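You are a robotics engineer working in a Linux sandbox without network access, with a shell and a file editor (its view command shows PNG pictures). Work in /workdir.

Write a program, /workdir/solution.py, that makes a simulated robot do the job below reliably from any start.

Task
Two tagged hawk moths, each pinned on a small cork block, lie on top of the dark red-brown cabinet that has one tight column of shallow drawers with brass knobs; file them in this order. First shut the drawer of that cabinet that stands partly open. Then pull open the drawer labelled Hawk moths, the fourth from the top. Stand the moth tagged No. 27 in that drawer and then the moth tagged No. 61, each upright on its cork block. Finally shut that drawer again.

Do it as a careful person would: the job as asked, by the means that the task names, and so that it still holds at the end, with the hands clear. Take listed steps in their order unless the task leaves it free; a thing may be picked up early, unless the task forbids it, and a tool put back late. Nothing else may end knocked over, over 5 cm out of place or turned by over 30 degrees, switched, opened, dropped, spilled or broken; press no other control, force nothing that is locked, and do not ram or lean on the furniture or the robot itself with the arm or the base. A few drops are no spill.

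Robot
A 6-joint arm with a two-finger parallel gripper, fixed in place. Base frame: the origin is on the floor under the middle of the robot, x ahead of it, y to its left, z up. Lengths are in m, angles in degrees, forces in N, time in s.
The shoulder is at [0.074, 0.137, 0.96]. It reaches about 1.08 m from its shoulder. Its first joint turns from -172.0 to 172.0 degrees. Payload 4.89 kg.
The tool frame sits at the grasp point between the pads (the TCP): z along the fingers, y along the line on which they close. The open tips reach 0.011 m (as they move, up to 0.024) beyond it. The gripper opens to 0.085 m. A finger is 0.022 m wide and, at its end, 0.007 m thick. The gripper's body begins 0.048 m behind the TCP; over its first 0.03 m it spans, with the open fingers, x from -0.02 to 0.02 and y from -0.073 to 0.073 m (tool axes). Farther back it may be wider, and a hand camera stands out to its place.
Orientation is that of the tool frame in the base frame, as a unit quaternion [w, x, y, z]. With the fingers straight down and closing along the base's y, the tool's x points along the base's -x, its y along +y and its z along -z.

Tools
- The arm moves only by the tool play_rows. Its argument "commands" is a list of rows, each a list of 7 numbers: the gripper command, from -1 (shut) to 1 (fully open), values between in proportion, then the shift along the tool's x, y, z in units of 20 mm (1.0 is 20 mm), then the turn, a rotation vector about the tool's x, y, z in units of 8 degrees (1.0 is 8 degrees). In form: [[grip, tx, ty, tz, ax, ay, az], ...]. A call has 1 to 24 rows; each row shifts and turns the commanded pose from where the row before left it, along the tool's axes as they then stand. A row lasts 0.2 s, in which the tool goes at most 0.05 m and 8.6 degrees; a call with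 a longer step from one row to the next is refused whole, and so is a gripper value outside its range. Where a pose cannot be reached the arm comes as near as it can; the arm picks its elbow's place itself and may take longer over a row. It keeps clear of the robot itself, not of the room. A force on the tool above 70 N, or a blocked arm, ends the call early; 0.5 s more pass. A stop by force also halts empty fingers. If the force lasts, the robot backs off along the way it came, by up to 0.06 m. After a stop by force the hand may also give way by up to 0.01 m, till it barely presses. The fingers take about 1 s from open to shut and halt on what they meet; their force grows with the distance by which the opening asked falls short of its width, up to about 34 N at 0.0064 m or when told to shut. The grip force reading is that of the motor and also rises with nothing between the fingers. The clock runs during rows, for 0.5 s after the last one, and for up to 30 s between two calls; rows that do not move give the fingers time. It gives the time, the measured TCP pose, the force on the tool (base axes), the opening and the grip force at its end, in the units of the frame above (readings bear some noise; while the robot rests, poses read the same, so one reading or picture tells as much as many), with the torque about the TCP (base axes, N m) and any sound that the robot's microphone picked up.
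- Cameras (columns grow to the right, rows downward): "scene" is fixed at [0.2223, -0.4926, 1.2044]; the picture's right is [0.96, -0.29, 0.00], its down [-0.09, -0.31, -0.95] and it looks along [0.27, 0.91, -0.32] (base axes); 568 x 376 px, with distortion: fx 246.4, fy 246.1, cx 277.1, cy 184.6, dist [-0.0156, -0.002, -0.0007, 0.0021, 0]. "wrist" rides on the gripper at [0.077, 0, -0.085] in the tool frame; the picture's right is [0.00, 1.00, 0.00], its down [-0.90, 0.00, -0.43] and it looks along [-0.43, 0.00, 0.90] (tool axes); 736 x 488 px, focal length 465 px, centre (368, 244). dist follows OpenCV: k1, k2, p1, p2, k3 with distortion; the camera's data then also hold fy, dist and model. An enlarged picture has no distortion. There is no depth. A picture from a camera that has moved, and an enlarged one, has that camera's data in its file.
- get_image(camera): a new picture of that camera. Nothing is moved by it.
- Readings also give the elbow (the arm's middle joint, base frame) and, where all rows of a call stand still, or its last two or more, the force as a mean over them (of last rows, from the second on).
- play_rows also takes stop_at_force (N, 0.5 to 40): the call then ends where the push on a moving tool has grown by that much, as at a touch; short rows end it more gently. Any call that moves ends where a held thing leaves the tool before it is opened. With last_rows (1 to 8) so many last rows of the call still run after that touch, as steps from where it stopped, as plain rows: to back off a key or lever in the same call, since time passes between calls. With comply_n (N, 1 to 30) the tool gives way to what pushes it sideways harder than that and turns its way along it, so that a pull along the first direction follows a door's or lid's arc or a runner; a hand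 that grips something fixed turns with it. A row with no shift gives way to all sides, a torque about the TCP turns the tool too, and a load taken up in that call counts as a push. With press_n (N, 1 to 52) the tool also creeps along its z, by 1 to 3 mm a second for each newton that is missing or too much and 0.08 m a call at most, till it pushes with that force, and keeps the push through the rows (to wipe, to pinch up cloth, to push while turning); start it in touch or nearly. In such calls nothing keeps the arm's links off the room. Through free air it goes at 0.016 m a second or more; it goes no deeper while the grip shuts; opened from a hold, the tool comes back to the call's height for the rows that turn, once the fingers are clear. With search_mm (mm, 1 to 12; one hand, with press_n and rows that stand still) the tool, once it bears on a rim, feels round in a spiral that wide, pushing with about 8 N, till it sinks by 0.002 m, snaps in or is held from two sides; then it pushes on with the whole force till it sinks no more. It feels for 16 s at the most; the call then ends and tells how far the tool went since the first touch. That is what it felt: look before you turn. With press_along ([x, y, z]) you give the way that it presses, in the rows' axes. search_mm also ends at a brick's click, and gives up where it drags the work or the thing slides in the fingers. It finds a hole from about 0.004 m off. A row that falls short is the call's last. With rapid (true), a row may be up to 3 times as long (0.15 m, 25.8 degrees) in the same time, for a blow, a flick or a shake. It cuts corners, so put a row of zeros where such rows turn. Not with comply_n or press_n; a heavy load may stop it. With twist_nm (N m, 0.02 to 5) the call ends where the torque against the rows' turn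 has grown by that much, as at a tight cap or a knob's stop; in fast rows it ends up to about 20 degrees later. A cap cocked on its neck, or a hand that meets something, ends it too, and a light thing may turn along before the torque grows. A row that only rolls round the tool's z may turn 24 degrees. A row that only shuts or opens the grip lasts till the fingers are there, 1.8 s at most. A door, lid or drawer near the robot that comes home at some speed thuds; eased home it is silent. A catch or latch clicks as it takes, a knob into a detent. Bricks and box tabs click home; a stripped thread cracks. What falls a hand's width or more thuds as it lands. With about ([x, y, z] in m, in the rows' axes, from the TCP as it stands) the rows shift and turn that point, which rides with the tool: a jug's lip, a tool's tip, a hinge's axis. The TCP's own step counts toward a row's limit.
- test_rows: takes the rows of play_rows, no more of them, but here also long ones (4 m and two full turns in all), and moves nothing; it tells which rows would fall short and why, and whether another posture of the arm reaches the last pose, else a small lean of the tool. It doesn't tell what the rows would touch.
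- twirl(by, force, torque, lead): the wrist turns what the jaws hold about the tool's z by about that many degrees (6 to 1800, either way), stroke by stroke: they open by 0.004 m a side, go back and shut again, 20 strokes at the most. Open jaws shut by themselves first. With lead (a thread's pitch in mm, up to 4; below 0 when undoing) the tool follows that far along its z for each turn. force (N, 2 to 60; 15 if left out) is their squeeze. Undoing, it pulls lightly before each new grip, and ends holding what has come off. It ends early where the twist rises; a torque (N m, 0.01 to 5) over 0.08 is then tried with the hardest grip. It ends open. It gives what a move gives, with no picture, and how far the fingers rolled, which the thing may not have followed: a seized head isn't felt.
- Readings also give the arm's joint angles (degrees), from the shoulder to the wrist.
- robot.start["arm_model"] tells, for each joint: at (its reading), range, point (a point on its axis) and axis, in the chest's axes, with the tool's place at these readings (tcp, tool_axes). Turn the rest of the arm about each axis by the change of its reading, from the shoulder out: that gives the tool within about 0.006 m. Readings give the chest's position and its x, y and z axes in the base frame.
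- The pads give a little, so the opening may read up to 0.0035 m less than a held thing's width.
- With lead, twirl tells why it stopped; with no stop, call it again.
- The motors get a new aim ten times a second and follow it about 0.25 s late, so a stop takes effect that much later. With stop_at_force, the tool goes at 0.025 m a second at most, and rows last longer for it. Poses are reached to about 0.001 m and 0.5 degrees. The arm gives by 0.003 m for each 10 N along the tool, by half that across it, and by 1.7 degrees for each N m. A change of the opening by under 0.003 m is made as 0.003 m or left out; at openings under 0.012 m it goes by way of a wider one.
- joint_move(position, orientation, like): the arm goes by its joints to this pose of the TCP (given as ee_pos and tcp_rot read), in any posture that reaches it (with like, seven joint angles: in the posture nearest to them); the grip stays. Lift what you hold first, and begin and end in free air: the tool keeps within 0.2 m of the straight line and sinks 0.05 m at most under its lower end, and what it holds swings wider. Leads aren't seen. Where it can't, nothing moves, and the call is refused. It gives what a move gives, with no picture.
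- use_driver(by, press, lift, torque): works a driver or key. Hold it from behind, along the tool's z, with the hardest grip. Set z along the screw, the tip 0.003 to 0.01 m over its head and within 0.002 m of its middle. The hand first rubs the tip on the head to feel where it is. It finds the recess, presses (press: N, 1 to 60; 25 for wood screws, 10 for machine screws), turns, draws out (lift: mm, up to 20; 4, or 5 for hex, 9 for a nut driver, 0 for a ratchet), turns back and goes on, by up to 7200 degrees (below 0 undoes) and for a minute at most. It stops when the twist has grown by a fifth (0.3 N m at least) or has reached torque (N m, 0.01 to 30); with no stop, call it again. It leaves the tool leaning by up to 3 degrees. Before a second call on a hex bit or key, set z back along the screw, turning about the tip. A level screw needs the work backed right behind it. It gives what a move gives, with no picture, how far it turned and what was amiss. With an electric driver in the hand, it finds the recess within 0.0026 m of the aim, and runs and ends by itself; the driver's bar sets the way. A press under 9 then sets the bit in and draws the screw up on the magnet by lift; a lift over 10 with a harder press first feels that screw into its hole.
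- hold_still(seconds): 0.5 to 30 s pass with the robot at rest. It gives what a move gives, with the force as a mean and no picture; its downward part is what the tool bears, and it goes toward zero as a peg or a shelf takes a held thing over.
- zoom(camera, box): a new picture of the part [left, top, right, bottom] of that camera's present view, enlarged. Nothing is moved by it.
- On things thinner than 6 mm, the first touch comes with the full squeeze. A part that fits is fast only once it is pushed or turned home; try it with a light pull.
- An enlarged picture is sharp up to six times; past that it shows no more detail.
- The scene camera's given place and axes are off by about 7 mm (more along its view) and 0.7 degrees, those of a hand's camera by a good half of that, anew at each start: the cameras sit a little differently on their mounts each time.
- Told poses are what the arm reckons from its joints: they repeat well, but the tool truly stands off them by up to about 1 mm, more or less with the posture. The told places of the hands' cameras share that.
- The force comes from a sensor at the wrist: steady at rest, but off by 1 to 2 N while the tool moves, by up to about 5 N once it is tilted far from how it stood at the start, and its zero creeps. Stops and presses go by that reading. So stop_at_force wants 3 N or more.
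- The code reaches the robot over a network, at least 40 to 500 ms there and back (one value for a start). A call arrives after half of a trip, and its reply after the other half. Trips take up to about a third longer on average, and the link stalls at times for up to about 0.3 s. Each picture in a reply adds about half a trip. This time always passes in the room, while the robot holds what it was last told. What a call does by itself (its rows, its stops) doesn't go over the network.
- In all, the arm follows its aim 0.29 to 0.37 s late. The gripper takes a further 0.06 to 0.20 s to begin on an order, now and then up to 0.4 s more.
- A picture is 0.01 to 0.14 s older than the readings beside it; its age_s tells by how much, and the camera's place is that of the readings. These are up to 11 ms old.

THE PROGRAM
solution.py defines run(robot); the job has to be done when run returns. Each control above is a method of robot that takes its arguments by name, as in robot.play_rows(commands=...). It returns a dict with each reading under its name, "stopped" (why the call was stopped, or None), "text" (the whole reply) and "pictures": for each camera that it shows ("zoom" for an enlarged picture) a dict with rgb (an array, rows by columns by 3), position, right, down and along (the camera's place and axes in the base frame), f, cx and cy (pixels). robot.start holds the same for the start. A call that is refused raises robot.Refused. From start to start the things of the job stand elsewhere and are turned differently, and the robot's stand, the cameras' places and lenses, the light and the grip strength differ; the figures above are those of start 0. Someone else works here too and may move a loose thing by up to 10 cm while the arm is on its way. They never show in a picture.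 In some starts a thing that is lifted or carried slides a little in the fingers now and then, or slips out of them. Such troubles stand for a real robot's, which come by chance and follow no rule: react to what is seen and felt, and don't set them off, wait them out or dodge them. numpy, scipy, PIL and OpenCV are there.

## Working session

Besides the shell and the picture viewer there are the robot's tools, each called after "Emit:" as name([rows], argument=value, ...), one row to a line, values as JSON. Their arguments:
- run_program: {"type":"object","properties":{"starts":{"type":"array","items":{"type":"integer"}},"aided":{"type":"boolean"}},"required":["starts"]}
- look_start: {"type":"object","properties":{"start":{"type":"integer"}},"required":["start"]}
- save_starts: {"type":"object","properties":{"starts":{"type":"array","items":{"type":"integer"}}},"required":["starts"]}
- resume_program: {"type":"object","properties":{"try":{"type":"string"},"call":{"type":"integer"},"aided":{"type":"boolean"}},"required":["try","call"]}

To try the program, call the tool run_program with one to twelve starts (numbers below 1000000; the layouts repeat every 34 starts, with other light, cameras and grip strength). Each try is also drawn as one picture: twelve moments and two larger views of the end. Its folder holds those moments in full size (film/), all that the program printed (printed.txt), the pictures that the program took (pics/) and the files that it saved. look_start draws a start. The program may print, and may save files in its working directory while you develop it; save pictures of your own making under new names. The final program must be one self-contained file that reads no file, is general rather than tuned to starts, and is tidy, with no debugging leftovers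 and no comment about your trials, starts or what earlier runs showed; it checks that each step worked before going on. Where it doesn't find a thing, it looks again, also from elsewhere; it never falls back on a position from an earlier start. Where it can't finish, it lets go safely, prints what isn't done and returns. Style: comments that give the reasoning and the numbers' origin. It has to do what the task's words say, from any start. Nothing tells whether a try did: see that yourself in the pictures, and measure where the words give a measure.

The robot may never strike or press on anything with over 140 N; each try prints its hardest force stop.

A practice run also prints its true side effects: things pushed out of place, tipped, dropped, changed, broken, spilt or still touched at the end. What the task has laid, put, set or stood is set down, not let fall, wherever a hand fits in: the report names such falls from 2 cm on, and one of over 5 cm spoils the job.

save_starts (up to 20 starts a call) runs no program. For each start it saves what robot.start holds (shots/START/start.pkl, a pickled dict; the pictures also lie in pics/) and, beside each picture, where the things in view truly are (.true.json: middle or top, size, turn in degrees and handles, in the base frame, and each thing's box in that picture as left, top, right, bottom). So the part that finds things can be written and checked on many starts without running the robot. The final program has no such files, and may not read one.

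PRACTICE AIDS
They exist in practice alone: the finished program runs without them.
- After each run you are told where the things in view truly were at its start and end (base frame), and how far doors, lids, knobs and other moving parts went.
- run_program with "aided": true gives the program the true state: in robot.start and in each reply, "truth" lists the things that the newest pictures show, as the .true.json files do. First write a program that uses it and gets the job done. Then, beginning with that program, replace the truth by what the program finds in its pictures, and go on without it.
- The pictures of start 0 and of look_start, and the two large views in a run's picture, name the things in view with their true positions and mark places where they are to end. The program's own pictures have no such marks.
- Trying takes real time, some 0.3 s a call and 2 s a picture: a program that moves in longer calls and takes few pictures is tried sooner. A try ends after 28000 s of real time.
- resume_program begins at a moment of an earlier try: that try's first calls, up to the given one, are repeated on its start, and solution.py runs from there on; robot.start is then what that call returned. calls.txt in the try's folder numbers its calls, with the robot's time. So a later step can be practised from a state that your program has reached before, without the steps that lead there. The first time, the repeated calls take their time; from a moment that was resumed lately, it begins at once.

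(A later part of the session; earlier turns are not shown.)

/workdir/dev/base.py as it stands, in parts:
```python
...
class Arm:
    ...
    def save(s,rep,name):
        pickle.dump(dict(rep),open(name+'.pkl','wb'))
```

Emit:
run_program(starts=[140,142,145,146,147,148,149,150,151,152,153,154])

```text
start 140: the program ran to its end; ended at 249 s after 121 calls; force stops 0; side effects: relaxer switch was changed; picture: runs/018_start140/film.png
truly, at the start (base frame, m): browns drawer middle [0.68, -0.685, 0.691], slid to 0.12 (shut 0.0, open 0.346); hawk moths drawer middle [0.68, -0.805, 0.625], slid to 0.0 (shut 0.0, open 0.346); pinned hawk moth middle [0.473, -0.827, 0.9], turned -60.0 degrees; pinned hawk moth middle [0.603, -0.671, 0.9], turned 125.0 degrees; screen microscope lamp middle [0.12, -0.753, 0.93], turned to -0.0 degrees (shut 0.0, open 50.0); specimen slide middle [0.0, -0.704, 0.877], turned 180.0 degrees; specimen slide middle [0.0, -0.749, 0.877], turned -176.0 degrees; screen microscope middle [0.18, -0.834, 1.053], turned -180.0 degrees
truly, at the end (base frame, m): browns drawer middle [0.68, -0.805, 0.691], slid to -0.0 (shut 0.0, open 0.346); hawk moths drawer middle [0.68, -0.805, 0.625], slid to -0.0 (shut 0.0, open 0.346); pinned hawk moth middle [0.76, -0.906, 0.626], turned 90.0 degrees; relaxing chamber door middle [0.733, -0.725, 0.982], turned to 0.0 degrees (shut 0.0, open 110.0); relaxing chamber switch middle [0.588, -0.708, 0.959], turned to 49.9 degrees (shut 0.0, open 50.0); whites drawer middle [0.68, -0.805, 0.823], slid to 0.0 (shut 0.0, open 0.346); blues drawer middle [0.68, -0.805, 0.757], slid to 0.0 (shut 0.0, open 0.346); coppers drawer middle [0.68, -0.805, 0.559], slid to 0.0 (shut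 0.0, open 0.346); relaxing chamber middle [0.699, -0.828, 0.978], turned -179.0 degrees; glass water dish middle [0.795, -0.874, 0.922], turned -180.0 degrees
truly, parts that move: browns drawer slides from 0 (shut) to 346 (open) mm: 120 at the start, -0 to 120 on the way, -0 at the end; hawk moths drawer slides from 0 (shut) to 346 (open) mm: 0 at the start, 0 to 333.3 on the way, -0 at the end; screen microscope lamp turns from 0 (shut) to 50 (open) degrees: -0 at the start, -0 to -0 on the way, -0 at the end; relaxing chamber switch turns from 0 (shut) to 50 (open) degrees: -0 at the start, -0 to 49.9 on the way, 49.9 at the end; relaxing chamber door turns from 0 (shut) to 110 (open) degrees: 0 at the start, 0 to 0 on the way, 0 at the end; whites drawer slides from 0 (shut) to 346 (open) mm: 0 at the start, 0 to 0 on the way, 0 at the end; blues drawer slides from 0 (shut) to 346 (open) mm: 0 at the start, 0 to 0 on the way, 0 at the end; coppers drawer slides from 0 (shut) to 346 (open) mm: 0 at the start, 0 to 0 on the way, 0 at the end
Both moths are filed and the drawers are shut.

start 142: the program ran to its end; ended at 283 s after 116 calls; force stops 0; side effects: none; picture: runs/018_start142/film.png
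truly, at the start (base frame, m): browns drawer middle [0.78, -0.735, 0.691], slid to 0.12 (shut 0.0, open 0.346); hawk moths drawer middle [0.78, -0.855, 0.625], slid to 0.0 (shut 0.0, open 0.346); pinned hawk moth middle [0.616, -0.715, 0.9], turned -174.0 degrees; pinned hawk moth middle [0.525, -0.861, 0.9], turned -10.0 degrees
truly, at the end (base frame, m): browns drawer middle [0.78, -0.855, 0.691], slid to -0.0 (shut 0.0, open 0.346); hawk moths drawer middle [0.78, -0.855, 0.625], slid to -0.0 (shut 0.0, open 0.346); pinned hawk moth middle [0.621, -0.967, 0.626], turned 0.0 degrees; relaxing chamber door middle [0.835, -0.774, 0.982], turned to 0.0 degrees (shut 0.0, open 110.0); whites drawer middle [0.78, -0.855, 0.823], slid to 0.0 (shut 0.0, open 0.346); blues drawer middle [0.78, -0.855, 0.757], slid to 0.0 (shut 0.0, open 0.346); coppers drawer middle [0.78, -0.855, 0.559], slid to 0.0 (shut 0.0, open 0.346); relaxing chamber middle [0.8, -0.877, 0.978], turned -180.0 degrees; glass water dish middle [0.895, -0.924, 0.922], turned 180.0 degrees
truly, parts that move: browns drawer slides from 0 (shut) to 346 (open) mm: 120 at the start, -0 to 120 on the way, -0 at the end; hawk moths drawer slides from 0 (shut) to 346 (open) mm: 0 at the start, 0 to 327.2 on the way, -0 at the end; cordless feather dryer switch turns from 0 (shut) to 50 (open) degrees: -0 at the start, -0 to -0 on the way, -0 at the end; relaxing chamber door turns from 0 (shut) to 110 (open) degrees: 0 at the start, 0 to 0 on the way, 0 at the end; relaxing chamber switch turns from 0 (shut) to 50 (open) degrees: -0 at the start, -0 to -0 on the way, -0 at the end; whites drawer slides from 0 (shut) to 346 (open) mm: 0 at the start, 0 to 0 on the way, 0 at the end; blues drawer slides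 from 0 (shut) to 346 (open) mm: 0 at the start, 0 to 0 on the way, 0 at the end; coppers drawer slides from 0 (shut) to 346 (open) mm: 0 at the start, 0 to 0 on the way, 0 at the end
Both moths are filed and the drawers are shut.

start 145: the program ran to its end; ended at 269 s after 119 calls; force stops 0; side effects: none; picture: runs/018_start145/film.png
truly, at the start (base frame, m): browns drawer middle [0.48, -0.585, 0.691], slid to 0.12 (shut 0.0, open 0.346); pinned hawk moth middle [0.46, -0.57, 0.9], turned -63.0 degrees; pinned hawk moth middle [0.23, -0.811, 0.9], turned -93.0 degrees; relaxing chamber door middle [0.535, -0.624, 0.982], turned to 0.0 degrees (shut 0.0, open 110.0); relaxing chamber middle [0.5, -0.727, 0.978], turned 180.0 degrees; pinned butterfly middle [0.513, -0.513, 0.692], turned 180.0 degrees
truly, at the end (base frame, m): browns drawer middle [0.48, -0.705, 0.691], slid to -0.0 (shut 0.0, open 0.346); hawk moths drawer middle [0.48, -0.705, 0.625], slid to -0.0 (shut 0.0, open 0.346); pinned hawk moth middle [0.418, -0.803, 0.626], turned -90.0 degrees; relaxing chamber door middle [0.535, -0.625, 0.982], turned to 0.0 degrees (shut 0.0, open 110.0); relaxing chamber switch middle [0.39, -0.606, 0.947], turned to -0.0 degrees (shut 0.0, open 50.0); whites drawer middle [0.48, -0.705, 0.823], slid to 0.0 (shut 0.0, open 0.346); blues drawer middle [0.48, -0.705, 0.757], slid to 0.0 (shut 0.0, open 0.346); relaxing chamber middle [0.5, -0.727, 0.978], turned 180.0 degrees; glass water dish middle [0.595, -0.775, 0.922], turned 180.0 degrees; pinned hawk moth middle [0.7, -0.727, 0.626], turned 174.0 degrees; coppers drawer middle [0.48, -0.705, 0.559], slid to 0.0 (shut 0.0, open 0.346)
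truly, parts that move: browns drawer slides from 0 (shut) to 346 (open) mm: 120 at the start, -0 to 120 on the way, -0 at the end; relaxing chamber door turns from 0 (shut) to 110 (open) degrees: 0 at the start, 0 to 0 on the way, 0 at the end; relaxing chamber switch turns from 0 (shut) to 50 (open) degrees: -0 at the start, -0 to -0 on the way, -0 at the end; whites drawer slides from 0 (shut) to 346 (open) mm: 0 at the start, 0 to 0 on the way, 0 at the end; blues drawer slides from 0 (shut) to 346 (open) mm: 0 at the start, 0 to 0 on the way, 0 at the end; coppers drawer slides from 0 (shut) to 346 (open) mm: 0 at the start, 0 to 0 on the way, 0 at the end; hawk moths drawer slides from 0 (shut) to 346 (open) mm: 0 at the start, 0 to 332 on the way, -0 at the end; ground beetles drawer slides from 0 (shut) to 346 (open) mm: 0 at the start, 0 to 0 on the way, 0 at the end
Both moths are filed and the drawers are shut.

start 146: the program ran to its end; ended at 312 s after 123 calls; force stops 0; side effects: none; picture: runs/018_start146/film.png
truly, at the start (base frame, m): browns drawer middle [0.58, -0.585, 0.691], slid to 0.12 (shut 0.0, open 0.346); hawk moths drawer middle [0.58, -0.705, 0.625], slid to 0.0 (shut 0.0, open 0.346); pinned hawk moth middle [0.483, -0.557, 0.9], turned -4.0 degrees; pinned hawk moth middle [0.351, -0.829, 0.9], turned -16.0 degrees; relaxing chamber door middle [0.635, -0.624, 0.982], turned to 0.0 degrees (shut 0.0, open 110.0); relaxing chamber middle [0.6, -0.727, 0.978], turned -180.0 degrees; screen microscope middle [0.08, -0.734, 1.053], turned -180.0 degrees
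truly, at the end (base frame, m): browns drawer middle [0.58, -0.705, 0.691], slid to -0.0 (shut 0.0, open 0.346); hawk moths drawer middle [0.58, -0.705, 0.625], slid to -0.0 (shut 0.0, open 0.346); pinned hawk moth middle [0.521, -0.813, 0.626], turned 0.0 degrees; relaxing chamber door middle [0.635, -0.624, 0.982], turned to 0.0 degrees (shut 0.0, open 110.0); whites drawer middle [0.58, -0.705, 0.823], slid to 0.0 (shut 0.0, open 0.346); blues drawer middle [0.58, -0.705, 0.757], slid to 0.0 (shut 0.0, open 0.346); relaxing chamber middle [0.6, -0.727, 0.978], turned -180.0 degrees; glass water dish middle [0.695, -0.774, 0.922], turned 180.0 degrees; coppers drawer middle [0.58, -0.705, 0.559], slid to 0.0 (shut 0.0, open 0.346)
truly, parts that move: browns drawer slides from 0 (shut) to 346 (open) mm: 120 at the start, -0 to 120 on the way, -0 at the end; hawk moths drawer slides from 0 (shut) to 346 (open) mm: 0 at the start, 0 to 332.3 on the way, -0 at the end; relaxing chamber door turns from 0 (shut) to 110 (open) degrees: 0 at the start, 0 to 0 on the way, 0 at the end; whites drawer slides from 0 (shut) to 346 (open) mm: 0 at the start, 0 to 0 on the way, 0 at the end; blues drawer slides from 0 (shut) to 346 (open) mm: 0 at the start, 0 to 0 on the way, 0 at the end; coppers drawer slides from 0 (shut) to 346 (open) mm: 0 at the start, 0 to 0 on the way, 0 at the end; ground beetles drawer slides from 0 (shut) to 346 (open) mm: 0 at the start, 0 to 0 on the way, 0 at the end; winding crank turns from 0 (shut) to 360 (open) degrees: 0 at the start, 0 to 0 on the way, 0 at the end
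Both moths are filed and the drawers are shut.

start 147: the program ran to its end; ended at 257 s after 127 calls; force stops 0; side effects: none; picture: runs/018_start147/film.png
truly, at the start (base frame, m): browns drawer middle [0.58, -0.585, 0.691], slid to 0.12 (shut 0.0, open 0.346); hawk moths drawer middle [0.58, -0.705, 0.625], slid to 0.0 (shut 0.0, open 0.346); pinned hawk moth middle [0.397, -0.712, 0.9], turned 80.0 degrees; pinned hawk moth middle [0.499, -0.556, 0.9], turned 81.0 degrees; relaxing chamber switch middle [0.49, -0.606, 0.947], turned to -0.0 degrees (shut 0.0, open 50.0)
truly, at the end (base frame, m): browns drawer middle [0.58, -0.705, 0.691], slid to -0.0 (shut 0.0, open 0.346); hawk moths drawer middle [0.58, -0.705, 0.625], slid to -0.0 (shut 0.0, open 0.346); pinned hawk moth middle [0.519, -0.815, 0.626], turned 90.0 degrees; relaxing chamber door middle [0.635, -0.624, 0.982], turned to 0.0 degrees (shut 0.0, open 110.0); whites drawer middle [0.58, -0.705, 0.823], slid to 0.0 (shut 0.0, open 0.346); blues drawer middle [0.58, -0.705, 0.757], slid to 0.0 (shut 0.0, open 0.346); relaxing chamber middle [0.6, -0.727, 0.978], turned -180.0 degrees; glass water dish middle [0.695, -0.774, 0.922], turned 180.0 degrees; coppers drawer middle [0.58, -0.705, 0.559], slid to 0.0 (shut 0.0, open 0.346)
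truly, parts that move: browns drawer slides from 0 (shut) to 346 (open) mm: 120 at the start, -0 to 120 on the way, -0 at the end; hawk moths drawer slides from 0 (shut) to 346 (open) mm: 0 at the start, 0 to 333.5 on the way, -0 at the end; relaxing chamber switch turns from 0 (shut) to 50 (open) degrees: -0 at the start, -0 to -0 on the way, -0 at the end; relaxing chamber door turns from 0 (shut) to 110 (open) degrees: 0 at the start, 0 to 0 on the way, 0 at the end; whites drawer slides from 0 (shut) to 346 (open) mm: 0 at the start, 0 to 0 on the way, 0 at the end; blues drawer slides from 0 (shut) to 346 (open) mm: 0 at the start, 0 to 0 on the way, 0 at the end; coppers drawer slides from 0 (shut) to 346 (open) mm: 0 at the start, 0 to 0 on the way, 0 at the end; ground beetles drawer slides from 0 (shut) to 346 (open) mm: 0 at the start, 0 to 0 on the way, 0 at the end
Both moths are filed and the drawers are shut.

start 148: the program ran to its end; ended at 277 s after 124 calls; force stops 0; side effects: none; picture: runs/018_start148/film.png
truly, at the start (base frame, m): browns drawer middle [0.53, -0.535, 0.691], slid to 0.12 (shut 0.0, open 0.346); hawk moths drawer middle [0.53, -0.655, 0.625], slid to 0.0 (shut 0.0, open 0.346); pinned hawk moth middle [0.359, -0.65, 0.9], turned -95.0 degrees; pinned hawk moth middle [0.35, -0.524, 0.9], turned -66.0 degrees; relaxing chamber switch middle [0.44, -0.556, 0.947], turned to -0.0 degrees (shut 0.0, open 50.0); relaxing chamber door middle [0.585, -0.574, 0.982], turned to 0.0 degrees (shut 0.0, open 110.0); relaxing chamber middle [0.55, -0.677, 0.978], turned -180.0 degrees; pinned butterfly middle [0.355, -0.463, 0.692], turned 179.0 degrees; screen microscope middle [0.03, -0.684, 1.053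], turned -180.0 degrees; screen microscope focus middle [-0.006, -0.704, 1.071], turned to 0.0 degrees (shut 0.0, open 180.0)
truly, at the end (base frame, m): browns drawer middle [0.53, -0.655, 0.691], slid to -0.0 (shut 0.0, open 0.346); hawk moths drawer middle [0.53, -0.655, 0.625], slid to -0.0 (shut 0.0, open 0.346); pinned hawk moth middle [0.471, -0.761, 0.626], turned -61.0 degrees; relaxing chamber door middle [0.585, -0.574, 0.982], turned to 0.0 degrees (shut 0.0, open 110.0); relaxing chamber switch middle [0.44, -0.556, 0.947], turned to -0.0 degrees (shut 0.0, open 50.0); whites drawer middle [0.53, -0.655, 0.823], slid to 0.0 (shut 0.0, open 0.346); pinned hawk moth middle [0.662, -0.6, 0.626], turned -170.0 degrees; pinned hawk moth middle [0.549, -0.599, 0.626], turned -176.0 degrees; blues drawer middle [0.53, -0.655, 0.757], slid to 0.0 (shut 0.0, open 0.346); relaxing chamber middle [0.55, -0.677, 0.978], turned -180.0 degrees; pinned hawk moth middle [0.645, -0.69, 0.626], turned 179.0 degrees; pinned hawk moth middle [0.531, -0.691, 0.626], turned 175.0 degrees; coppers drawer middle [0.53, -0.655, 0.559], slid to 0.0 (shut 0.0, open 0.346); pinned hawk moth middle [0.751, -0.69, 0.626], turned 173.0 degrees
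truly, parts that move: browns drawer slides from 0 (shut) to 346 (open) mm: 120 at the start, -0 to 120 on the way, -0 at the end; hawk moths drawer slides from 0 (shut) to 346 (open) mm: 0 at the start, 0 to 332.7 on the way, -0 at the end; relaxing chamber switch turns from 0 (shut) to 50 (open) degrees: -0 at the start, -0 to -0 on the way, -0 at the end; relaxing chamber door turns from 0 (shut) to 110 (open) degrees: 0 at the start, 0 to 0 on the way, 0 at the end; screen microscope focus turns from 0 (shut) to 180 (open) degrees: 0 at the start, 0 to 0 on the way, 0 at the end; whites drawer slides from 0 (shut) to 346 (open) mm: 0 at the start, 0 to 0 on the way, 0 at the end; blues drawer slides from 0 (shut) to 346 (open) mm: 0 at the start, 0 to 0 on the way, 0 at the end; leaf beetles drawer slides from 0 (shut) to 346 (open) mm: 0 at the start, 0 to 0 on the way, 0 at the end
No. 27: the fingers did not get round the block; looking again.
Both moths are filed and the drawers are shut.

start 149: the program ran to its end; ended at 241 s after 116 calls; force stops 0; side effects: none; picture: runs/018_start149/film.png
truly, at the start (base frame, m): browns drawer middle [0.38, -0.585, 0.691], slid to 0.12 (shut 0.0, open 0.346); pinned hawk moth middle [0.206, -0.707, 0.9], turned -99.0 degrees; pinned hawk moth middle [0.167, -0.81, 0.9], turned -18.0 degrees; screen microscope middle [-0.12, -0.734, 1.053], turned 180.0 degrees; relaxing chamber switch middle [0.29, -0.606, 0.947], turned to -0.0 degrees (shut 0.0, open 50.0); specimen slide middle [-0.3, -0.604, 0.877], turned 180.0 degrees; smoky quartz cluster middle [-0.175, -0.877, 1.395], turned 174.0 degrees; specimen slide middle [-0.3, -0.649, 0.877], turned -176.0 degrees; ammonites drawer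 middle [-0.064, -0.723, 0.788], slid to 0.0 (shut 0.0, open 0.314)
truly, at the end (base frame, m): browns drawer middle [0.38, -0.705, 0.691], slid to -0.0 (shut 0.0, open 0.346); hawk moths drawer middle [0.38, -0.705, 0.625], slid to -0.0 (shut 0.0, open 0.346); pinned hawk moth middle [0.441, -0.79, 0.626], turned -90.0 degrees; whites drawer middle [0.38, -0.705, 0.823], slid to 0.0 (shut 0.0, open 0.346); blues drawer middle [0.38, -0.705, 0.757], slid to 0.0 (shut 0.0, open 0.346); relaxing chamber middle [0.4, -0.727, 0.978], turned 180.0 degrees; coppers drawer middle [0.38, -0.705, 0.559], slid to 0.0 (shut 0.0, open 0.346)
truly, parts that move: browns drawer slides from 0 (shut) to 346 (open) mm: 120 at the start, -0 to 120 on the way, -0 at the end; relaxing chamber switch turns from 0 (shut) to 50 (open) degrees: -0 at the start, -0 to -0 on the way, -0 at the end; ammonites drawer slides from 0 (shut) to 314 (open) mm: 0 at the start, 0 to 0 on the way, 0 at the end; relaxing chamber door turns from 0 (shut) to 110 (open) degrees: 0 at the start, 0 to 0 on the way, 0 at the end; whites drawer slides from 0 (shut) to 346 (open) mm: 0 at the start, 0 to 0 on the way, 0 at the end; blues drawer slides from 0 (shut) to 346 (open) mm: 0 at the start, 0 to 0 on the way, 0 at the end; coppers drawer slides from 0 (shut) to 346 (open) mm: 0 at the start, 0 to 0 on the way, 0 at the end; ground beetles drawer slides from 0 (shut) to 346 (open) mm: 0 at the start, 0 to 0 on the way, 0 at the end
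Both moths are filed and the drawers are shut.

start 150: the program ran to its end; ended at 239 s after 116 calls; force stops 0; side effects: none; picture: runs/018_start150/film.png
truly, at the start (base frame, m): browns drawer middle [0.48, -0.585, 0.691], slid to 0.12 (shut 0.0, open 0.346); pinned hawk moth middle [0.492, -0.57, 0.9], turned -167.0 degrees; pinned hawk moth middle [0.282, -0.855, 0.9], turned 115.0 degrees; relaxing chamber switch middle [0.39, -0.606, 0.947], turned to -0.0 degrees (shut 0.0, open 50.0); relaxing chamber door middle [0.535, -0.624, 0.982], turned to 0.0 degrees (shut 0.0, open 110.0)
truly, at the end (base frame, m): browns drawer middle [0.48, -0.705, 0.691], slid to -0.0 (shut 0.0, open 0.346); hawk moths drawer middle [0.48, -0.705, 0.625], slid to -0.0 (shut 0.0, open 0.346); pinned hawk moth middle [0.42, -0.811, 0.626], turned 180.0 degrees; relaxing chamber door middle [0.535, -0.624, 0.982], turned to 0.0 degrees (shut 0.0, open 110.0); relaxing chamber switch middle [0.39, -0.606, 0.947], turned to -0.0 degrees (shut 0.0, open 50.0); whites drawer middle [0.48, -0.705, 0.823], slid to 0.0 (shut 0.0, open 0.346); blues drawer middle [0.48, -0.705, 0.757], slid to 0.0 (shut 0.0, open 0.346); relaxing chamber middle [0.5, -0.727, 0.978], turned 180.0 degrees; glass water dish middle [0.595, -0.774, 0.922], turned 180.0 degrees; coppers drawer middle [0.48, -0.705, 0.559], slid to 0.0 (shut 0.0, open 0.346)
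truly, parts that move: browns drawer slides from 0 (shut) to 346 (open) mm: 120 at the start, -0 to 120 on the way, -0 at the end; relaxing chamber switch turns from 0 (shut) to 50 (open) degrees: -0 at the start, -0 to -0 on the way, -0 at the end; relaxing chamber door turns from 0 (shut) to 110 (open) degrees: 0 at the start, 0 to 0 on the way, 0 at the end; whites drawer slides from 0 (shut) to 346 (open) mm: 0 at the start, 0 to 0 on the way, 0 at the end; blues drawer slides from 0 (shut) to 346 (open) mm: 0 at the start, 0 to 0 on the way, 0 at the end; hawk moths drawer slides from 0 (shut) to 346 (open) mm: 0 at the start, 0 to 332.9 on the way, -0 at the end; coppers drawer slides from 0 (shut) to 346 (open) mm: 0 at the start, 0 to 0 on the way, 0 at the end; ground beetles drawer slides from 0 (shut) to 346 (open) mm: 0 at the start, 0 to 0 on the way, 0 at the end
Both moths are filed and the drawers are shut.

start 151: the program ran to its end; ended at 228 s after 108 calls; force stops 0; side effects: none; picture: runs/018_start151/film.png
truly, at the start (base frame, m): browns drawer middle [0.73, -0.785, 0.691], slid to 0.12 (shut 0.0, open 0.346); hawk moths drawer middle [0.73, -0.905, 0.625], slid to 0.0 (shut 0.0, open 0.346); pinned hawk moth middle [0.503, -0.935, 0.9], turned 31.0 degrees; pinned hawk moth middle [0.551, -0.782, 0.9], turned 46.0 degrees; cordless feather dryer switch middle [0.574, 0.12, 1.011], turned to -0.0 degrees (shut 0.0, open 50.0); cordless feather dryer middle [0.574, 0.143, 0.91], turned 180.0 degrees; cotton wadding middle [0.635, 0.134, 0.839]; winding crank middle [0.705, 0.18, 0.879], turned to 0.0 degrees (shut 0.0, open 360.0); cotton wadding middle [0.668, 0.163, 0.838]
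truly, at the end (base frame, m): browns drawer middle [0.73, -0.905, 0.691], slid to -0.0 (shut 0.0, open 0.346); hawk moths drawer middle [0.73, -0.905, 0.625], slid to -0.0 (shut 0.0, open 0.346); pinned hawk moth middle [0.71, -1.003, 0.626], turned 0.0 degrees; relaxing chamber door middle [0.785, -0.824, 0.982], turned to 0.0 degrees (shut 0.0, open 110.0); blues drawer middle [0.73, -0.905, 0.757], slid to 0.0 (shut 0.0, open 0.346); whites drawer middle [0.73, -0.905, 0.823], slid to 0.0 (shut 0.0, open 0.346); coppers drawer middle [0.73, -0.905, 0.559], slid to 0.0 (shut 0.0, open 0.346); relaxing chamber middle [0.75, -0.927, 0.978], turned 180.0 degrees; glass water dish middle [0.845, -0.974, 0.922], turned 180.0 degrees
truly, parts that move: browns drawer slides from 0 (shut) to 346 (open) mm: 120 at the start, -0 to 120 on the way, -0 at the end; hawk moths drawer slides from 0 (shut) to 346 (open) mm: 0 at the start, 0 to 332.3 on the way, -0 at the end; cordless feather dryer switch turns from 0 (shut) to 50 (open) degrees: -0 at the start, -0 to -0 on the way, -0 at the end; winding crank turns from 0 (shut) to 360 (open) degrees: 0 at the start, 0 to 0 on the way, 0 at the end; relaxing chamber door turns from 0 (shut) to 110 (open) degrees: 0 at the start, 0 to 0 on the way, 0 at the end; relaxing chamber switch turns from 0 (shut) to 50 (open) degrees: -0 at the start, -0 to -0 on the way, -0 at the end; whites drawer slides from 0 (shut) to 346 (open) mm: 0 at the start, 0 to 0 on the way, 0 at the end; blues drawer slides from 0 (shut) to 346 (open) mm: 0 at the start, 0 to 0 on the way, 0 at the end
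Both moths are filed and the drawers are shut.

start 152: the program ran to its end; ended at 272 s after 112 calls; force stops 0; side effects: none; picture: runs/018_start152/film.png
truly, at the start (base frame, m): browns drawer middle [0.63, -0.635, 0.691], slid to 0.12 (shut 0.0, open 0.346); hawk moths drawer middle [0.63, -0.755, 0.625], slid to 0.0 (shut 0.0, open 0.346); pinned hawk moth middle [0.374, -0.618, 0.9], turned 164.0 degrees; pinned hawk moth middle [0.377, -0.815, 0.9], turned 22.0 degrees; screen microscope focus middle [0.094, -0.804, 1.071], turned to 0.0 degrees (shut 0.0, open 180.0); screen microscope middle [0.13, -0.784, 1.053], turned -180.0 degrees; ammonites drawer middle [0.186, -0.773, 0.788], slid to 0.0 (shut 0.0, open 0.314); relaxing chamber switch middle [0.54, -0.656, 0.947], turned to -0.0 degrees (shut 0.0, open 50.0)
truly, at the end (base frame, m): browns drawer middle [0.63, -0.755, 0.691], slid to -0.0 (shut 0.0, open 0.346); hawk moths drawer middle [0.63, -0.755, 0.625], slid to -0.0 (shut 0.0, open 0.346); pinned hawk moth middle [0.487, -0.624, 0.626], turned -90.0 degrees; relaxing chamber switch middle [0.54, -0.656, 0.947], turned to -0.0 degrees (shut 0.0, open 50.0); relaxing chamber door middle [0.685, -0.674, 0.982], turned to 0.0 degrees (shut 0.0, open 110.0); whites drawer middle [0.63, -0.755, 0.823], slid to 0.0 (shut 0.0, open 0.346); blues drawer middle [0.63, -0.755, 0.757], slid to 0.0 (shut 0.0, open 0.346); coppers drawer middle [0.63, -0.755, 0.559], slid to 0.0 (shut 0.0, open 0.346); relaxing chamber middle [0.65, -0.777, 0.978], turned -180.0 degrees; glass water dish middle [0.745, -0.824, 0.922], turned 180.0 degrees
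truly, parts that move: browns drawer slides from 0 (shut) to 346 (open) mm: 120 at the start, -0 to 120 on the way, -0 at the end; hawk moths drawer slides from 0 (shut) to 346 (open) mm: 0 at the start, 0 to 331.4 on the way, -0 at the end; screen microscope focus turns from 0 (shut) to 180 (open) degrees: 0 at the start, 0 to 0 on the way, 0 at the end; ammonites drawer slides from 0 (shut) to 314 (open) mm: 0 at the start, 0 to 0 on the way, 0 at the end; relaxing chamber switch turns from 0 (shut) to 50 (open) degrees: -0 at the start, -0 to -0 on the way, -0 at the end; relaxing chamber door turns from 0 (shut) to 110 (open) degrees: 0 at the start, 0 to 0 on the way, 0 at the end; whites drawer slides from 0 (shut) to 346 (open) mm: 0 at the start, 0 to 0 on the way, 0 at the end; blues drawer slides from 0 (shut) to 346 (open) mm: 0 at the start, 0 to 0 on the way, 0 at the end
Both moths are filed and the drawers are shut.

start 153: the program ran to its end; ended at 257 s after 118 calls; force stops 0; side effects: none; picture: runs/018_start153/film.png
truly, at the start (base frame, m): browns drawer middle [0.43, -0.535, 0.691], slid to 0.12 (shut 0.0, open 0.346); hawk moths drawer middle [0.43, -0.655, 0.625], slid to 0.0 (shut 0.0, open 0.346); pinned hawk moth middle [0.209, -0.521, 0.9], turned 149.0 degrees; pinned hawk moth middle [0.175, -0.802, 0.9], turned 22.0 degrees; relaxing chamber door middle [0.485, -0.574, 0.982], turned to 0.0 degrees (shut 0.0, open 110.0); relaxing chamber middle [0.45, -0.677, 0.978], turned 180.0 degrees; glass water dish middle [0.545, -0.724, 0.922], turned 180.0 degrees; whites drawer middle [0.43, -0.655, 0.823], slid to 0.0 (shut 0.0, open 0.346); pinned butterfly middle [0.548, -0.464, 0.692], turned 178.0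 degrees; pinned butterfly middle [0.463, -0.463, 0.692], turned 180.0 degrees
truly, at the end (base frame, m): browns drawer middle [0.43, -0.655, 0.691], slid to -0.0 (shut 0.0, open 0.346); hawk moths drawer middle [0.43, -0.655, 0.625], slid to -0.0 (shut 0.0, open 0.346); pinned hawk moth middle [0.511, -0.745, 0.626], turned 30.0 degrees; relaxing chamber door middle [0.485, -0.574, 0.982], turned to 0.0 degrees (shut 0.0, open 110.0); whites drawer middle [0.43, -0.655, 0.823], slid to 0.0 (shut 0.0, open 0.346); blues drawer middle [0.43, -0.655, 0.757], slid to 0.0 (shut 0.0, open 0.346); relaxing chamber middle [0.45, -0.677, 0.978], turned 180.0 degrees; coppers drawer middle [0.43, -0.655, 0.559], slid to 0.0 (shut 0.0, open 0.346)
truly, parts that move: browns drawer slides from 0 (shut) to 346 (open) mm: 120 at the start, -0 to 120 on the way, -0 at the end; hawk moths drawer slides from 0 (shut) to 346 (open) mm: 0 at the start, 0 to 331.9 on the way, -0 at the end; relaxing chamber door turns from 0 (shut) to 110 (open) degrees: 0 at the start, 0 to 0 on the way, 0 at the end; whites drawer slides from 0 (shut) to 346 (open) mm: 0 at the start, 0 to 0 on the way, 0 at the end; relaxing chamber switch turns from 0 (shut) to 50 (open) degrees: -0 at the start, -0 to -0 on the way, -0 at the end; blues drawer slides from 0 (shut) to 346 (open) mm: 0 at the start, 0 to 0 on the way, 0 at the end; coppers drawer slides from 0 (shut) to 346 (open) mm: 0 at the start, 0 to 0 on the way, 0 at the end; ground beetles drawer slides from 0 (shut) to 346 (open) mm: 0 at the start, 0 to 0 on the way, 0 at the end
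Both moths are filed and the drawers are shut.

start 154: the program ran to its end; ended at 283 s after 135 calls; force stops 0; side effects: none; picture: runs/018_start154/film.png
truly, at the start (base frame, m): browns drawer middle [0.73, -0.735, 0.691], slid to 0.12 (shut 0.0, open 0.346); hawk moths drawer middle [0.73, -0.855, 0.625], slid to 0.0 (shut 0.0, open 0.346); pinned hawk moth middle [0.538, -0.773, 0.9], turned -99.0 degrees; pinned hawk moth middle [0.722, -0.711, 0.9], turned 70.0 degrees; cordless feather dryer switch middle [0.574, 0.17, 1.011], turned to -0.0 degrees (shut 0.0, open 50.0)
truly, at the end (base frame, m): browns drawer middle [0.73, -0.855, 0.691], slid to -0.0 (shut 0.0, open 0.346); hawk moths drawer middle [0.73, -0.855, 0.625], slid to -0.0 (shut 0.0, open 0.346); pinned hawk moth middle [0.81, -0.964, 0.626], turned 90.0 degrees; relaxing chamber door middle [0.785, -0.774, 0.982], turned to 0.0 degrees (shut 0.0, open 110.0); whites drawer middle [0.73, -0.855, 0.823], slid to 0.0 (shut 0.0, open 0.346); blues drawer middle [0.73, -0.855, 0.757], slid to 0.0 (shut 0.0, open 0.346); coppers drawer middle [0.73, -0.855, 0.559], slid to 0.0 (shut 0.0, open 0.346); relaxing chamber middle [0.75, -0.877, 0.978], turned -180.0 degrees; glass water dish middle [0.845, -0.924, 0.922], turned 180.0 degrees
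truly, parts that move: browns drawer slides from 0 (shut) to 346 (open) mm: 120 at the start, -0 to 120 on the way, -0 at the end; hawk moths drawer slides from 0 (shut) to 346 (open) mm: 0 at the start, 0 to 332.7 on the way, -0 at the end; cordless feather dryer switch turns from 0 (shut) to 50 (open) degrees: -0 at the start, -0 to -0 on the way, -0 at the end; relaxing chamber switch turns from 0 (shut) to 50 (open) degrees: -0 at the start, -0 to -0 on the way, -0 at the end; relaxing chamber door turns from 0 (shut) to 110 (open) degrees: 0 at the start, 0 to 0 on the way, 0 at the end; whites drawer slides from 0 (shut) to 346 (open) mm: 0 at the start, 0 to 0 on the way, 0 at the end; blues drawer slides from 0 (shut) to 346 (open) mm: 0 at the start, 0 to 0 on the way, 0 at the end; coppers drawer slides from 0 (shut) to 346 (open) mm: 0 at the start, 0 to 0 on the way, 0 at the end
Both moths are filed and the drawers are shut.
```

View /workdir/runs/018_start140/film.png

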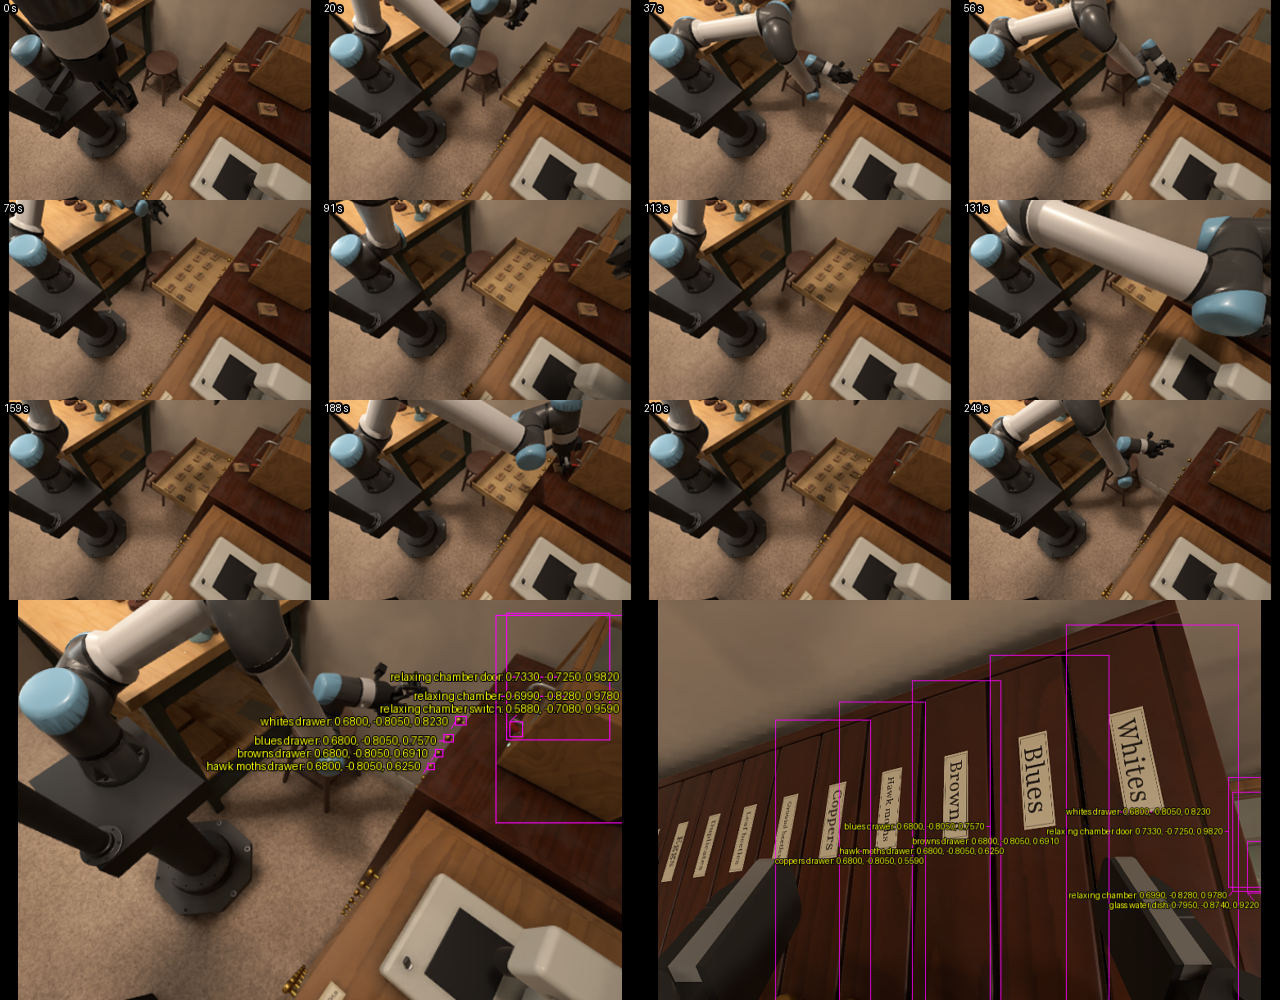

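```bash
cd /workdir; md5sum solution.py; ls runs/018_start140 runs/018_start140/film; ls runs/018_start140/pics | grep png | tr '\n' ' '; sed -n 48,121p runs/018_start140/calls.txt | cut -c1-170
```

```text
e6eb17e73d8d8d4041ef67deef021868  solution.py
runs/018_start140:
calls.txt
film
film.png
pics
printed.txt
solution.py

runs/018_start140/film:
00_0s.png
01_20s.png
02_37s.png
03_56s.png
04_78s.png
05_91s.png
06_113s.png
07_131s.png
08_159s.png
09_188s.png
10_210s.png
11_249s.png
000_scene.png 000_wrist.png 003_wrist.png 008_wrist.png 013_wrist.png 019_wrist.png 031_wrist.png 051_wrist.png 056_wrist.png 061_wrist.png 066_wrist.png 072_wrist.png 073_zoom.png 080_wrist.png 081_zoom.png 090_wrist.png 104_wrist.png 109_wrist.png 113_wrist.png 119_wrist.png 133_wrist.png 137_wrist.png 149_wrist.png 48 93.3 s get_image
49 97.8 s play_rows
50 98.7 s play_rows
51 99.8 s hold_still
52 99.8 s get_image
53 105.0 s play_rows
54 106.1 s play_rows
55 107.0 s play_rows
56 108.1 s hold_still
57 108.1 s get_image
58 108.2 s zoom
59 110.5 s play_rows
60 113.4 s play_rows
61 117.1 s play_rows
62 118.0 s play_rows
63 119.0 s hold_still
64 119.1 s get_image
65 119.2 s zoom
66 121.6 s play_rows
67 126.6 s play_rows
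68 131.3 s play_rows
69 132.6 s play_rows
70 133.4 s play_rows
71 134.5 s hold_still
72 134.5 s get_image
73 138.1 s play_rows
74 140.2 s play_rows
75 145.9 s play_rows
76 148.2 s play_rows
77 152.4 s play_rows
78 153.7 s play_rows
79 155.4 s play_rows
80 159.3 s play_rows
81 160.6 s play_rows
82 161.6 s hold_still
83 161.7 s get_image
84 166.6 s play_rows
85 167.5 s play_rows
86 168.6 s hold_still
87 168.6 s get_image
88 172.9 s play_rows
89 173.8 s play_rows
90 175.1 s hold_still
91 175.1 s get_image
92 178.4 s play_rows
93 180.7 s play_rows
94 181.6 s play_rows
95 182.6 s hold_still
96 182.7 s get_image
97 186.2 s play_rows
98 188.3 s play_rows
99 193.8 s play_rows
100 198.9 s play_rows
101 203.0 s play_rows
102 204.3 s play_rows
103 206.0 s play_rows
104 210.0 s play_rows
105 211.3 s play_rows
106 212.3 s hold_still
107 212.4 s get_image
108 214.7 s play_rows
109 215.6 s play_rows
110 216.6 s hold_still
111 216.7 s get_image
112 220.6 s play_rows
113 225.0 s play_rows
114 226.1 s play_rows
115 227.2 s play_rows
116 242.0 s play_rows
117 243.3 s play_rows
118 245.7 s play_rows
119 247.8 s play_rows
120 248.8 s hold_still
121 248.9 s get_image
```

```bash
cd /workdir; cat dev/src/b_model.py
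```

```text
# ---------------------------------------------------------------- the robot's body

def tip_reach(gap):
    """How far the finger tips reach past the TCP: 0.011 open and 0.024 shut.

    In between they swing on the gripper's 0.057 m links."""
    return 0.011 + 0.92 * (np.sqrt(0.0571 ** 2 - (gap / 2 - 0.005) ** 2) - 0.043)


def hand_balls(gap):
    """Balls (x, y, z, radius) in the tool frame that cover the fingers, and the rest."""
    half, tip, share = gap / 2, tip_reach(gap), gap / FULL_GAP
    fingers, body = [], []
    for side in (-1, 1):
        fingers += [(x, side * (half + 0.004), tip - 0.004, 0.0045) for x in (-0.007, 0, 0.007)]
        fingers += [(x, side * (half + 0.007), tip - back, 0.0075)
                    for x in (-0.005, 0.005) for back in (0.013, 0.023, 0.033)]
        knuckle = np.array([0, side * (half + 0.020), tip - 0.048, 0.013])
        crank = np.array([0, side * (0.052 + 0.004 * share), -0.060 - 0.026 * share, 0.013])
        body += list(np.linspace(knuckle, crank, 4))
        body += [(x, side * (0.5 * half + 0.012), -0.056, 0.015) for x in (-0.007, 0.007)]
        body.append((0, side * 0.018, -0.077, 0.027))
    body += [(0, 0, z, 0.040) for z in (-0.112, -0.13, -0.148, -0.166)]
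    # The camera, its strut, and the connector box opposite.
    body += [(0.079, 0, -0.096, 0.022), (0.052, 0, -0.112, 0.011), (-0.042, 0, -0.10, 0.024)]
    return np.array(fingers), np.array(body)


def box(x0, x1, y0, y1, z0, z1):
    """An obstacle as middle, half sizes and turn about the vertical."""
    return np.array([x0 + x1, y0 + y1, z0 + z1, x1 - x0, y1 - y0, z1 - z0, 0]) / 2


def box_distances(points, boxes):
    """Distance from each point to each box, below zero inside; boxes are the last axis."""
    boxes = np.asarray(boxes, np.float32)
    dx, dy, dz = (points[..., i, None].astype(np.float32) - boxes[:, i] for i in range(3))
    cos, sin = np.cos(np.radians(boxes[:, 6])), np.sin(np.radians(boxes[:, 6]))
    a = np.abs(cos * dx + sin * dy) - boxes[:, 3]
    b = np.abs(cos * dy - sin * dx) - boxes[:, 4]
    c = np.abs(dz) - boxes[:, 5]
    outside = np.sqrt(np.maximum(a, 0) ** 2 + np.maximum(b, 0) ** 2 + np.maximum(c, 0) ** 2)
    return outside + np.minimum(np.maximum(np.maximum(a, b), c), 0)


class Body:
    """The arm's kinematics and its distance from things.

    Joints are base, shoulder, elbow and the three of the wrist.  The arm stays in
    the posture it starts in (elbow up, wrist not flipped), where each tool pose has
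    one solution.  Poses are in the work frame, given by origin and axes."""

    # In the base frame, from the scene camera's pictures: plate, column, foot, and
    # the camera mast in three pieces.
    STAND = np.array([box(-0.14, 0.175, -0.14, 0.135, 0.74, 0.80), box(-0.08, 0.08, -0.08, 0.08, 0, 0.74),
                      box(-0.01, 0.13, -0.07, 0.07, 0.80, 1.03)])
    MAST = np.array([box(-0.115, -0.06, -0.18, -0.10, 0.8, 1.1), box(-0.115, -0.065, -0.205, -0.13, 1.1, 1.58),
                     box(-0.09, 0.0, -0.21, -0.15, 1.49, 1.58)])

    def __init__(self, start):
        model = start["arm_model"]
        real = [i for i, axis in enumerate(model["axis"]) if any(axis)]
        point = np.array(model["point"])[real] + start["chest position"]
        axis = np.array(model["axis"])[real]
        self.pivot = np.array([*point[0, :2], point[1, 2]])
        self.shoulder_side, self.elbow_side, self.wrist_side = (point[[1, 2, 4]] - self.pivot) @ axis[1]
        self.upper, self.fore = np.linalg.norm(np.cross(point[2:4] - point[1:3], axis[1]), axis=1)
        self.wrist = abs((point[5] - point[4]) @ axis[4])
        self.hand = (np.add(model["tcp"], start["chest position"]) - point[4]) @ axis[5]
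        # Stay some degrees inside the joints' ranges, and away from the stretched
        # elbow and the straight wrist, where small moves need fast joints.
        self.low, self.high = (np.array(model["range"])[real] + [7, -7]).T
        self.low[4], self.high[4] = 20, 160
        self.origin, self.axes = np.zeros(3), np.eye(3)

    def _links(self, joints):
        """Shoulder, elbow, both wrist joints, wrist centre, TCP and tool axes (base frame)."""
        base, shoulder, elbow, bend, swing, roll = np.radians(joints).T[..., None]
        ahead, side = np.cos(base) * ALONG + np.sin(base) * OUT, np.cos(base) * OUT - np.sin(base) * ALONG
        top = self.pivot + self.upper * (np.sin(shoulder) * ahead + np.cos(shoulder) * UP)
        end = top + self.fore * (np.sin(shoulder + elbow) * ahead + np.cos(shoulder + elbow) * UP)
        pitch = shoulder + elbow - bend
        link = np.cos(pitch) * ahead - np.sin(pitch) * UP
        fingers = np.cos(swing) * side + np.sin(swing) * np.cross(side, link)
        x_axis = -np.cos(roll) * link - np.sin(roll) * np.cross(fingers, link)
        centre = end + self.wrist_side * side + self.wrist * link
        points = (self.pivot + self.shoulder_side * side, top + self.shoulder_side * side,
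                  top + self.elbow_side * side, end + self.elbow_side * side,
                  end + self.wrist_side * side, centre, centre + self.hand * fingers)
        return points, tool_axes(fingers, np.cross(fingers, x_axis))

    def pose(self, joints):
        points, rot = self._links(joints)
        return (points[-1] - self.origin) @ self.axes, self.axes.T @ rot

    def joints(self, pos, rot):
        """Joint angles for tool poses; NaN where the arm is too short."""
        pos, rot = pos @ self.axes.T + self.origin, self.axes @ rot
        fingers = rot[..., 2]
        centre = pos - self.hand * fingers - self.pivot
        with np.errstate(invalid="ignore"):
            base = (np.arctan2(centre[..., 1], centre[..., 0])
                    - np.arcsin(self.wrist_side / np.hypot(centre[..., 0], centre[..., 1])))
            ahead = np.stack([np.cos(base), np.sin(base), 0 * base], axis=-1)
            side = np.cross(UP, ahead)
            link = unit(np.cross(fingers, side))
            end = centre - self.wrist * link
            far, high = dot(end, ahead), end[..., 2]
            elbow = np.arccos((far ** 2 + high ** 2 - self.upper ** 2 - self.fore ** 2)
                              / (2 * self.upper * self.fore))
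            shoulder = np.arctan2(far, high) - np.arctan2(self.fore * np.sin(elbow),
                                                          self.upper + self.fore * np.cos(elbow))
            bend = shoulder + elbow - np.arctan2(-link[..., 2], dot(link, ahead))
            swing = np.arccos(np.clip(dot(fingers, side), -1, 1))
            roll = np.arctan2(dot(link, rot[..., 1]), -dot(link, rot[..., 0]))
        bend = (bend + np.pi / 2) % (2 * np.pi) - np.pi / 2
        return np.degrees(np.stack([base, shoulder, elbow, bend, swing, roll], axis=-1))

    def slack(self, joints):
        """Degrees left to the nearest limit of any joint; below zero if out of reach."""
        return np.nan_to_num(np.minimum(joints - self.low, self.high - joints).min(axis=-1), nan=-99.0)

    def clearance(self, joints, gap, obstacles, touching=(), load=None):
        """Least distance of arm and hand from the obstacles and the robot, per posture.

        The fingers and the load (balls in the tool frame) may come up to the
        obstacles named in touching.  A posture out of reach gets -1."""
        joints = np.atleast_2d(joints)
        fingers, body = hand_balls(gap)
        if load is not None:
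            fingers = np.vstack([fingers, load])
        result = np.full(len(joints), -1.0)
        valid = np.flatnonzero(self.slack(joints) >= 0)
        for chunk in np.array_split(valid, len(valid) // 200 + 1):
            if len(chunk):
                result[chunk] = self._clearance(joints[chunk], fingers, body, obstacles, touching)
        return result

    def _clearance(self, joints, fingers, body, obstacles, touching):
        (shoulder, top, elbow, end, wrist, centre, tcp), rot = self._links(joints)
        # Each link as a row of balls: ends, count, radius, overhang at both ends.
        rows = ((shoulder, top, 8, 0.066, 0), (elbow, elbow + 0.2 * (end - elbow), 2, 0.062, 0),
                (elbow, end, 11, 0.045, 0), (end, wrist, 5, 0.044, 0.15), (wrist, centre, 4, 0.044, 0.15),
                (centre, centre + 0.15 * (tcp - centre), 3, 0.042, 0.5))
        balls = np.concatenate([a[:, None] + np.linspace(-over, 1 + over, count)[:, None] * (b - a)[:, None]
                                for a, b, count, _, over in rows]
                               + [tcp[:, None] + np.vstack([body, fingers])[:, :3] @ np.swapaxes(rot, 1, 2)], axis=1)
        radii = np.concatenate([np.full(row[2], row[3]) for row in rows] + [body[:, 3], fingers[:, 3]])
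        arm = sum(row[2] for row in rows[:3])
        hand = sum(row[2] for row in rows)
        bulk = slice(hand, hand + len(body))
        apart = np.linalg.norm(balls[:, :arm, None] - balls[:, None, bulk], axis=-1)
        # The arm itself stops about 0.015 m short of its own parts.
        gaps = [apart - radii[:arm, None] - radii[bulk] - 0.015,
                box_distances(balls[:, arm:], self.STAND) - radii[arm:, None] - 0.015,
                box_distances(balls, self.MAST) - radii[:, None] - 0.01]
        if obstacles:
            room = box_distances((balls - self.origin) @ self.axes, list(obstacles.values())) - radii[:, None]
            room[:, :hand] -= 0.004     # the links' shapes are known less well than the hand's
            room[:, -len(fingers):, [name in touching for name in obstacles]] = 1
            gaps.append(room)
        return np.min([g.min(axis=(1, 2)) for g in gaps], axis=0)


# ---------------------------------------------------------------- the room

# What stands on and around the cabinet, in its frame, from triangulated pictures.
FURNITURE = {
    "cabinet": box(-HALF_WIDTH, HALF_WIDTH, BACK_Y, FRONT_Y, 0, TOP_Z),
    "chamber": box(-0.131, 0.171, -0.33, -0.116, TOP_Z, 1.069),
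    "chamber door": box(-0.055, 0.171, -0.12, -0.110, TOP_Z, 1.069),
    "chamber handle": box(-0.050, -0.036, -0.12, -0.076, 0.931, 1.034),
    "chamber switch": box(-0.098, -0.082, -0.12, -0.086, 0.932, 0.962),
    "oak cabinet": box(-1.2, -0.295, -0.46, -0.045, 0, 0.876),
    "oak knobs": box(-1.2, -0.36, -0.05, -0.015, 0, 0.81),
    "microscope foot": box(-0.595, -0.405, -0.335, -0.125, 0.876, 0.915),
    "microscope head": box(-0.56, -0.465, -0.335, -0.165, 0.876, 1.11),
    "microscope screen": box(-0.59, -0.41, -0.335, -0.275, 1.11, 1.24),
    "bell jar": box(-1.2, -0.80, -0.46, -0.15, 0.876, 1.2),
    "back wall": box(-2, 1, -1, -0.47, 0, 2.5),
    "back shelves": box(-1.2, 0.4, -0.5, -0.28, 1.34, 2.5),
    "shelf bracket": box(0.15, 0.22, -0.5, -0.32, 1.2, 1.36),
    "side wall": box(0.32, 1, -1, 2, 0, 2.5),
    "wall case": box(0.25, 0.4, 0.11, 0.61, 1.22, 1.8),
    "side shelves": box(0.12, 0.4, 0.72, 2, 1.22, 2.5),
    "bench": box(-0.58, 0.4, 0.76, 2, 0, 0.83),
    "things on the bench": box(-0.26, 0.4, 0.76, 2, 0.83, 1.11),
    "stool": box(-0.10, 0.30, 0.34, 0.72, 0, 0.48),
    # Someone may move the moths, so the arm keeps off all the places they could be in.
    "loose things": box(-0.30, 0.30, BACK_Y, FRONT_Y + 0.02, TOP_Z, TOP_Z + PIN_Z),
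}


def cabinet_obstacles(openings):
    """The furniture with the knobs and with the drawers as far out as given."""
    things = dict(FURNITURE)
    for index, (z, out) in enumerate(zip(DRAWER_Z, openings)):
        things["knob", index] = box(-KNOB_RADIUS, KNOB_RADIUS, FRONT_Y + out, out + 0.006,
                                    z - KNOB_RADIUS, z + KNOB_RADIUS)
        if out > 0.005:
            low, floor, rim, side = z - RIM_RISE, z - FLOOR_DROP, z + RIM_RISE, INSIDE_X + 0.011
            things["front", index] = box(-side, side, INSIDE_Y + out, FRONT_Y + out, low, rim)
            things["floor", index] = box(-side, side, FRONT_Y, FRONT_Y + out, low, floor)
            things["left", index] = box(INSIDE_X, side, FRONT_Y, FRONT_Y + out, low, rim)
            things["right", index] = box(-side, -INSIDE_X, FRONT_Y, FRONT_Y + out, low, rim)
    return things
```

```bash
cd /workdir/runs/018_start140; python3 -c "
from PIL import Image
ims=[Image.open('film/'+n) for n in ('08_159s.png','09_188s.png','10_210s.png')]
print(ims[0].size)
W,H=ims[0].size
cr=[i.crop((int(W*0.6),0,W,int(H*0.5))).resize((int(W*0.4*2.0),int(H*1.0)),Image.LANCZOS) for i in ims]
w=[Image.open('pics/'+n).resize((cr[0].width,int(cr[0].width*488/736))) for n in ('113_wrist.png','119_wrist.png','133_wrist.png')]
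o=Image.new('RGB',(cr[0].width*3,cr[0].height+w[0].height))
for k,i in enumerate(cr): o.paste(i,(k*i.width,0)); o.paste(w[k],(k*i.width,i.height))
o.save('/workdir/dev/t.png'); print(o.size)"; cat pics/119_wrist.json | head -30
```

```text
(640, 400)
(1536, 739)
{"position": [0.5327, -0.5688, 1.0268], "right": [0.8199, 0.5726, -0.0037], "down": [0.3668, -0.5204, 0.7711], "along": [0.4396, -0.6336, -0.6366], "f": 464.7, "cx": 368.0, "cy": 244.0, "age_s": 0.037}
```

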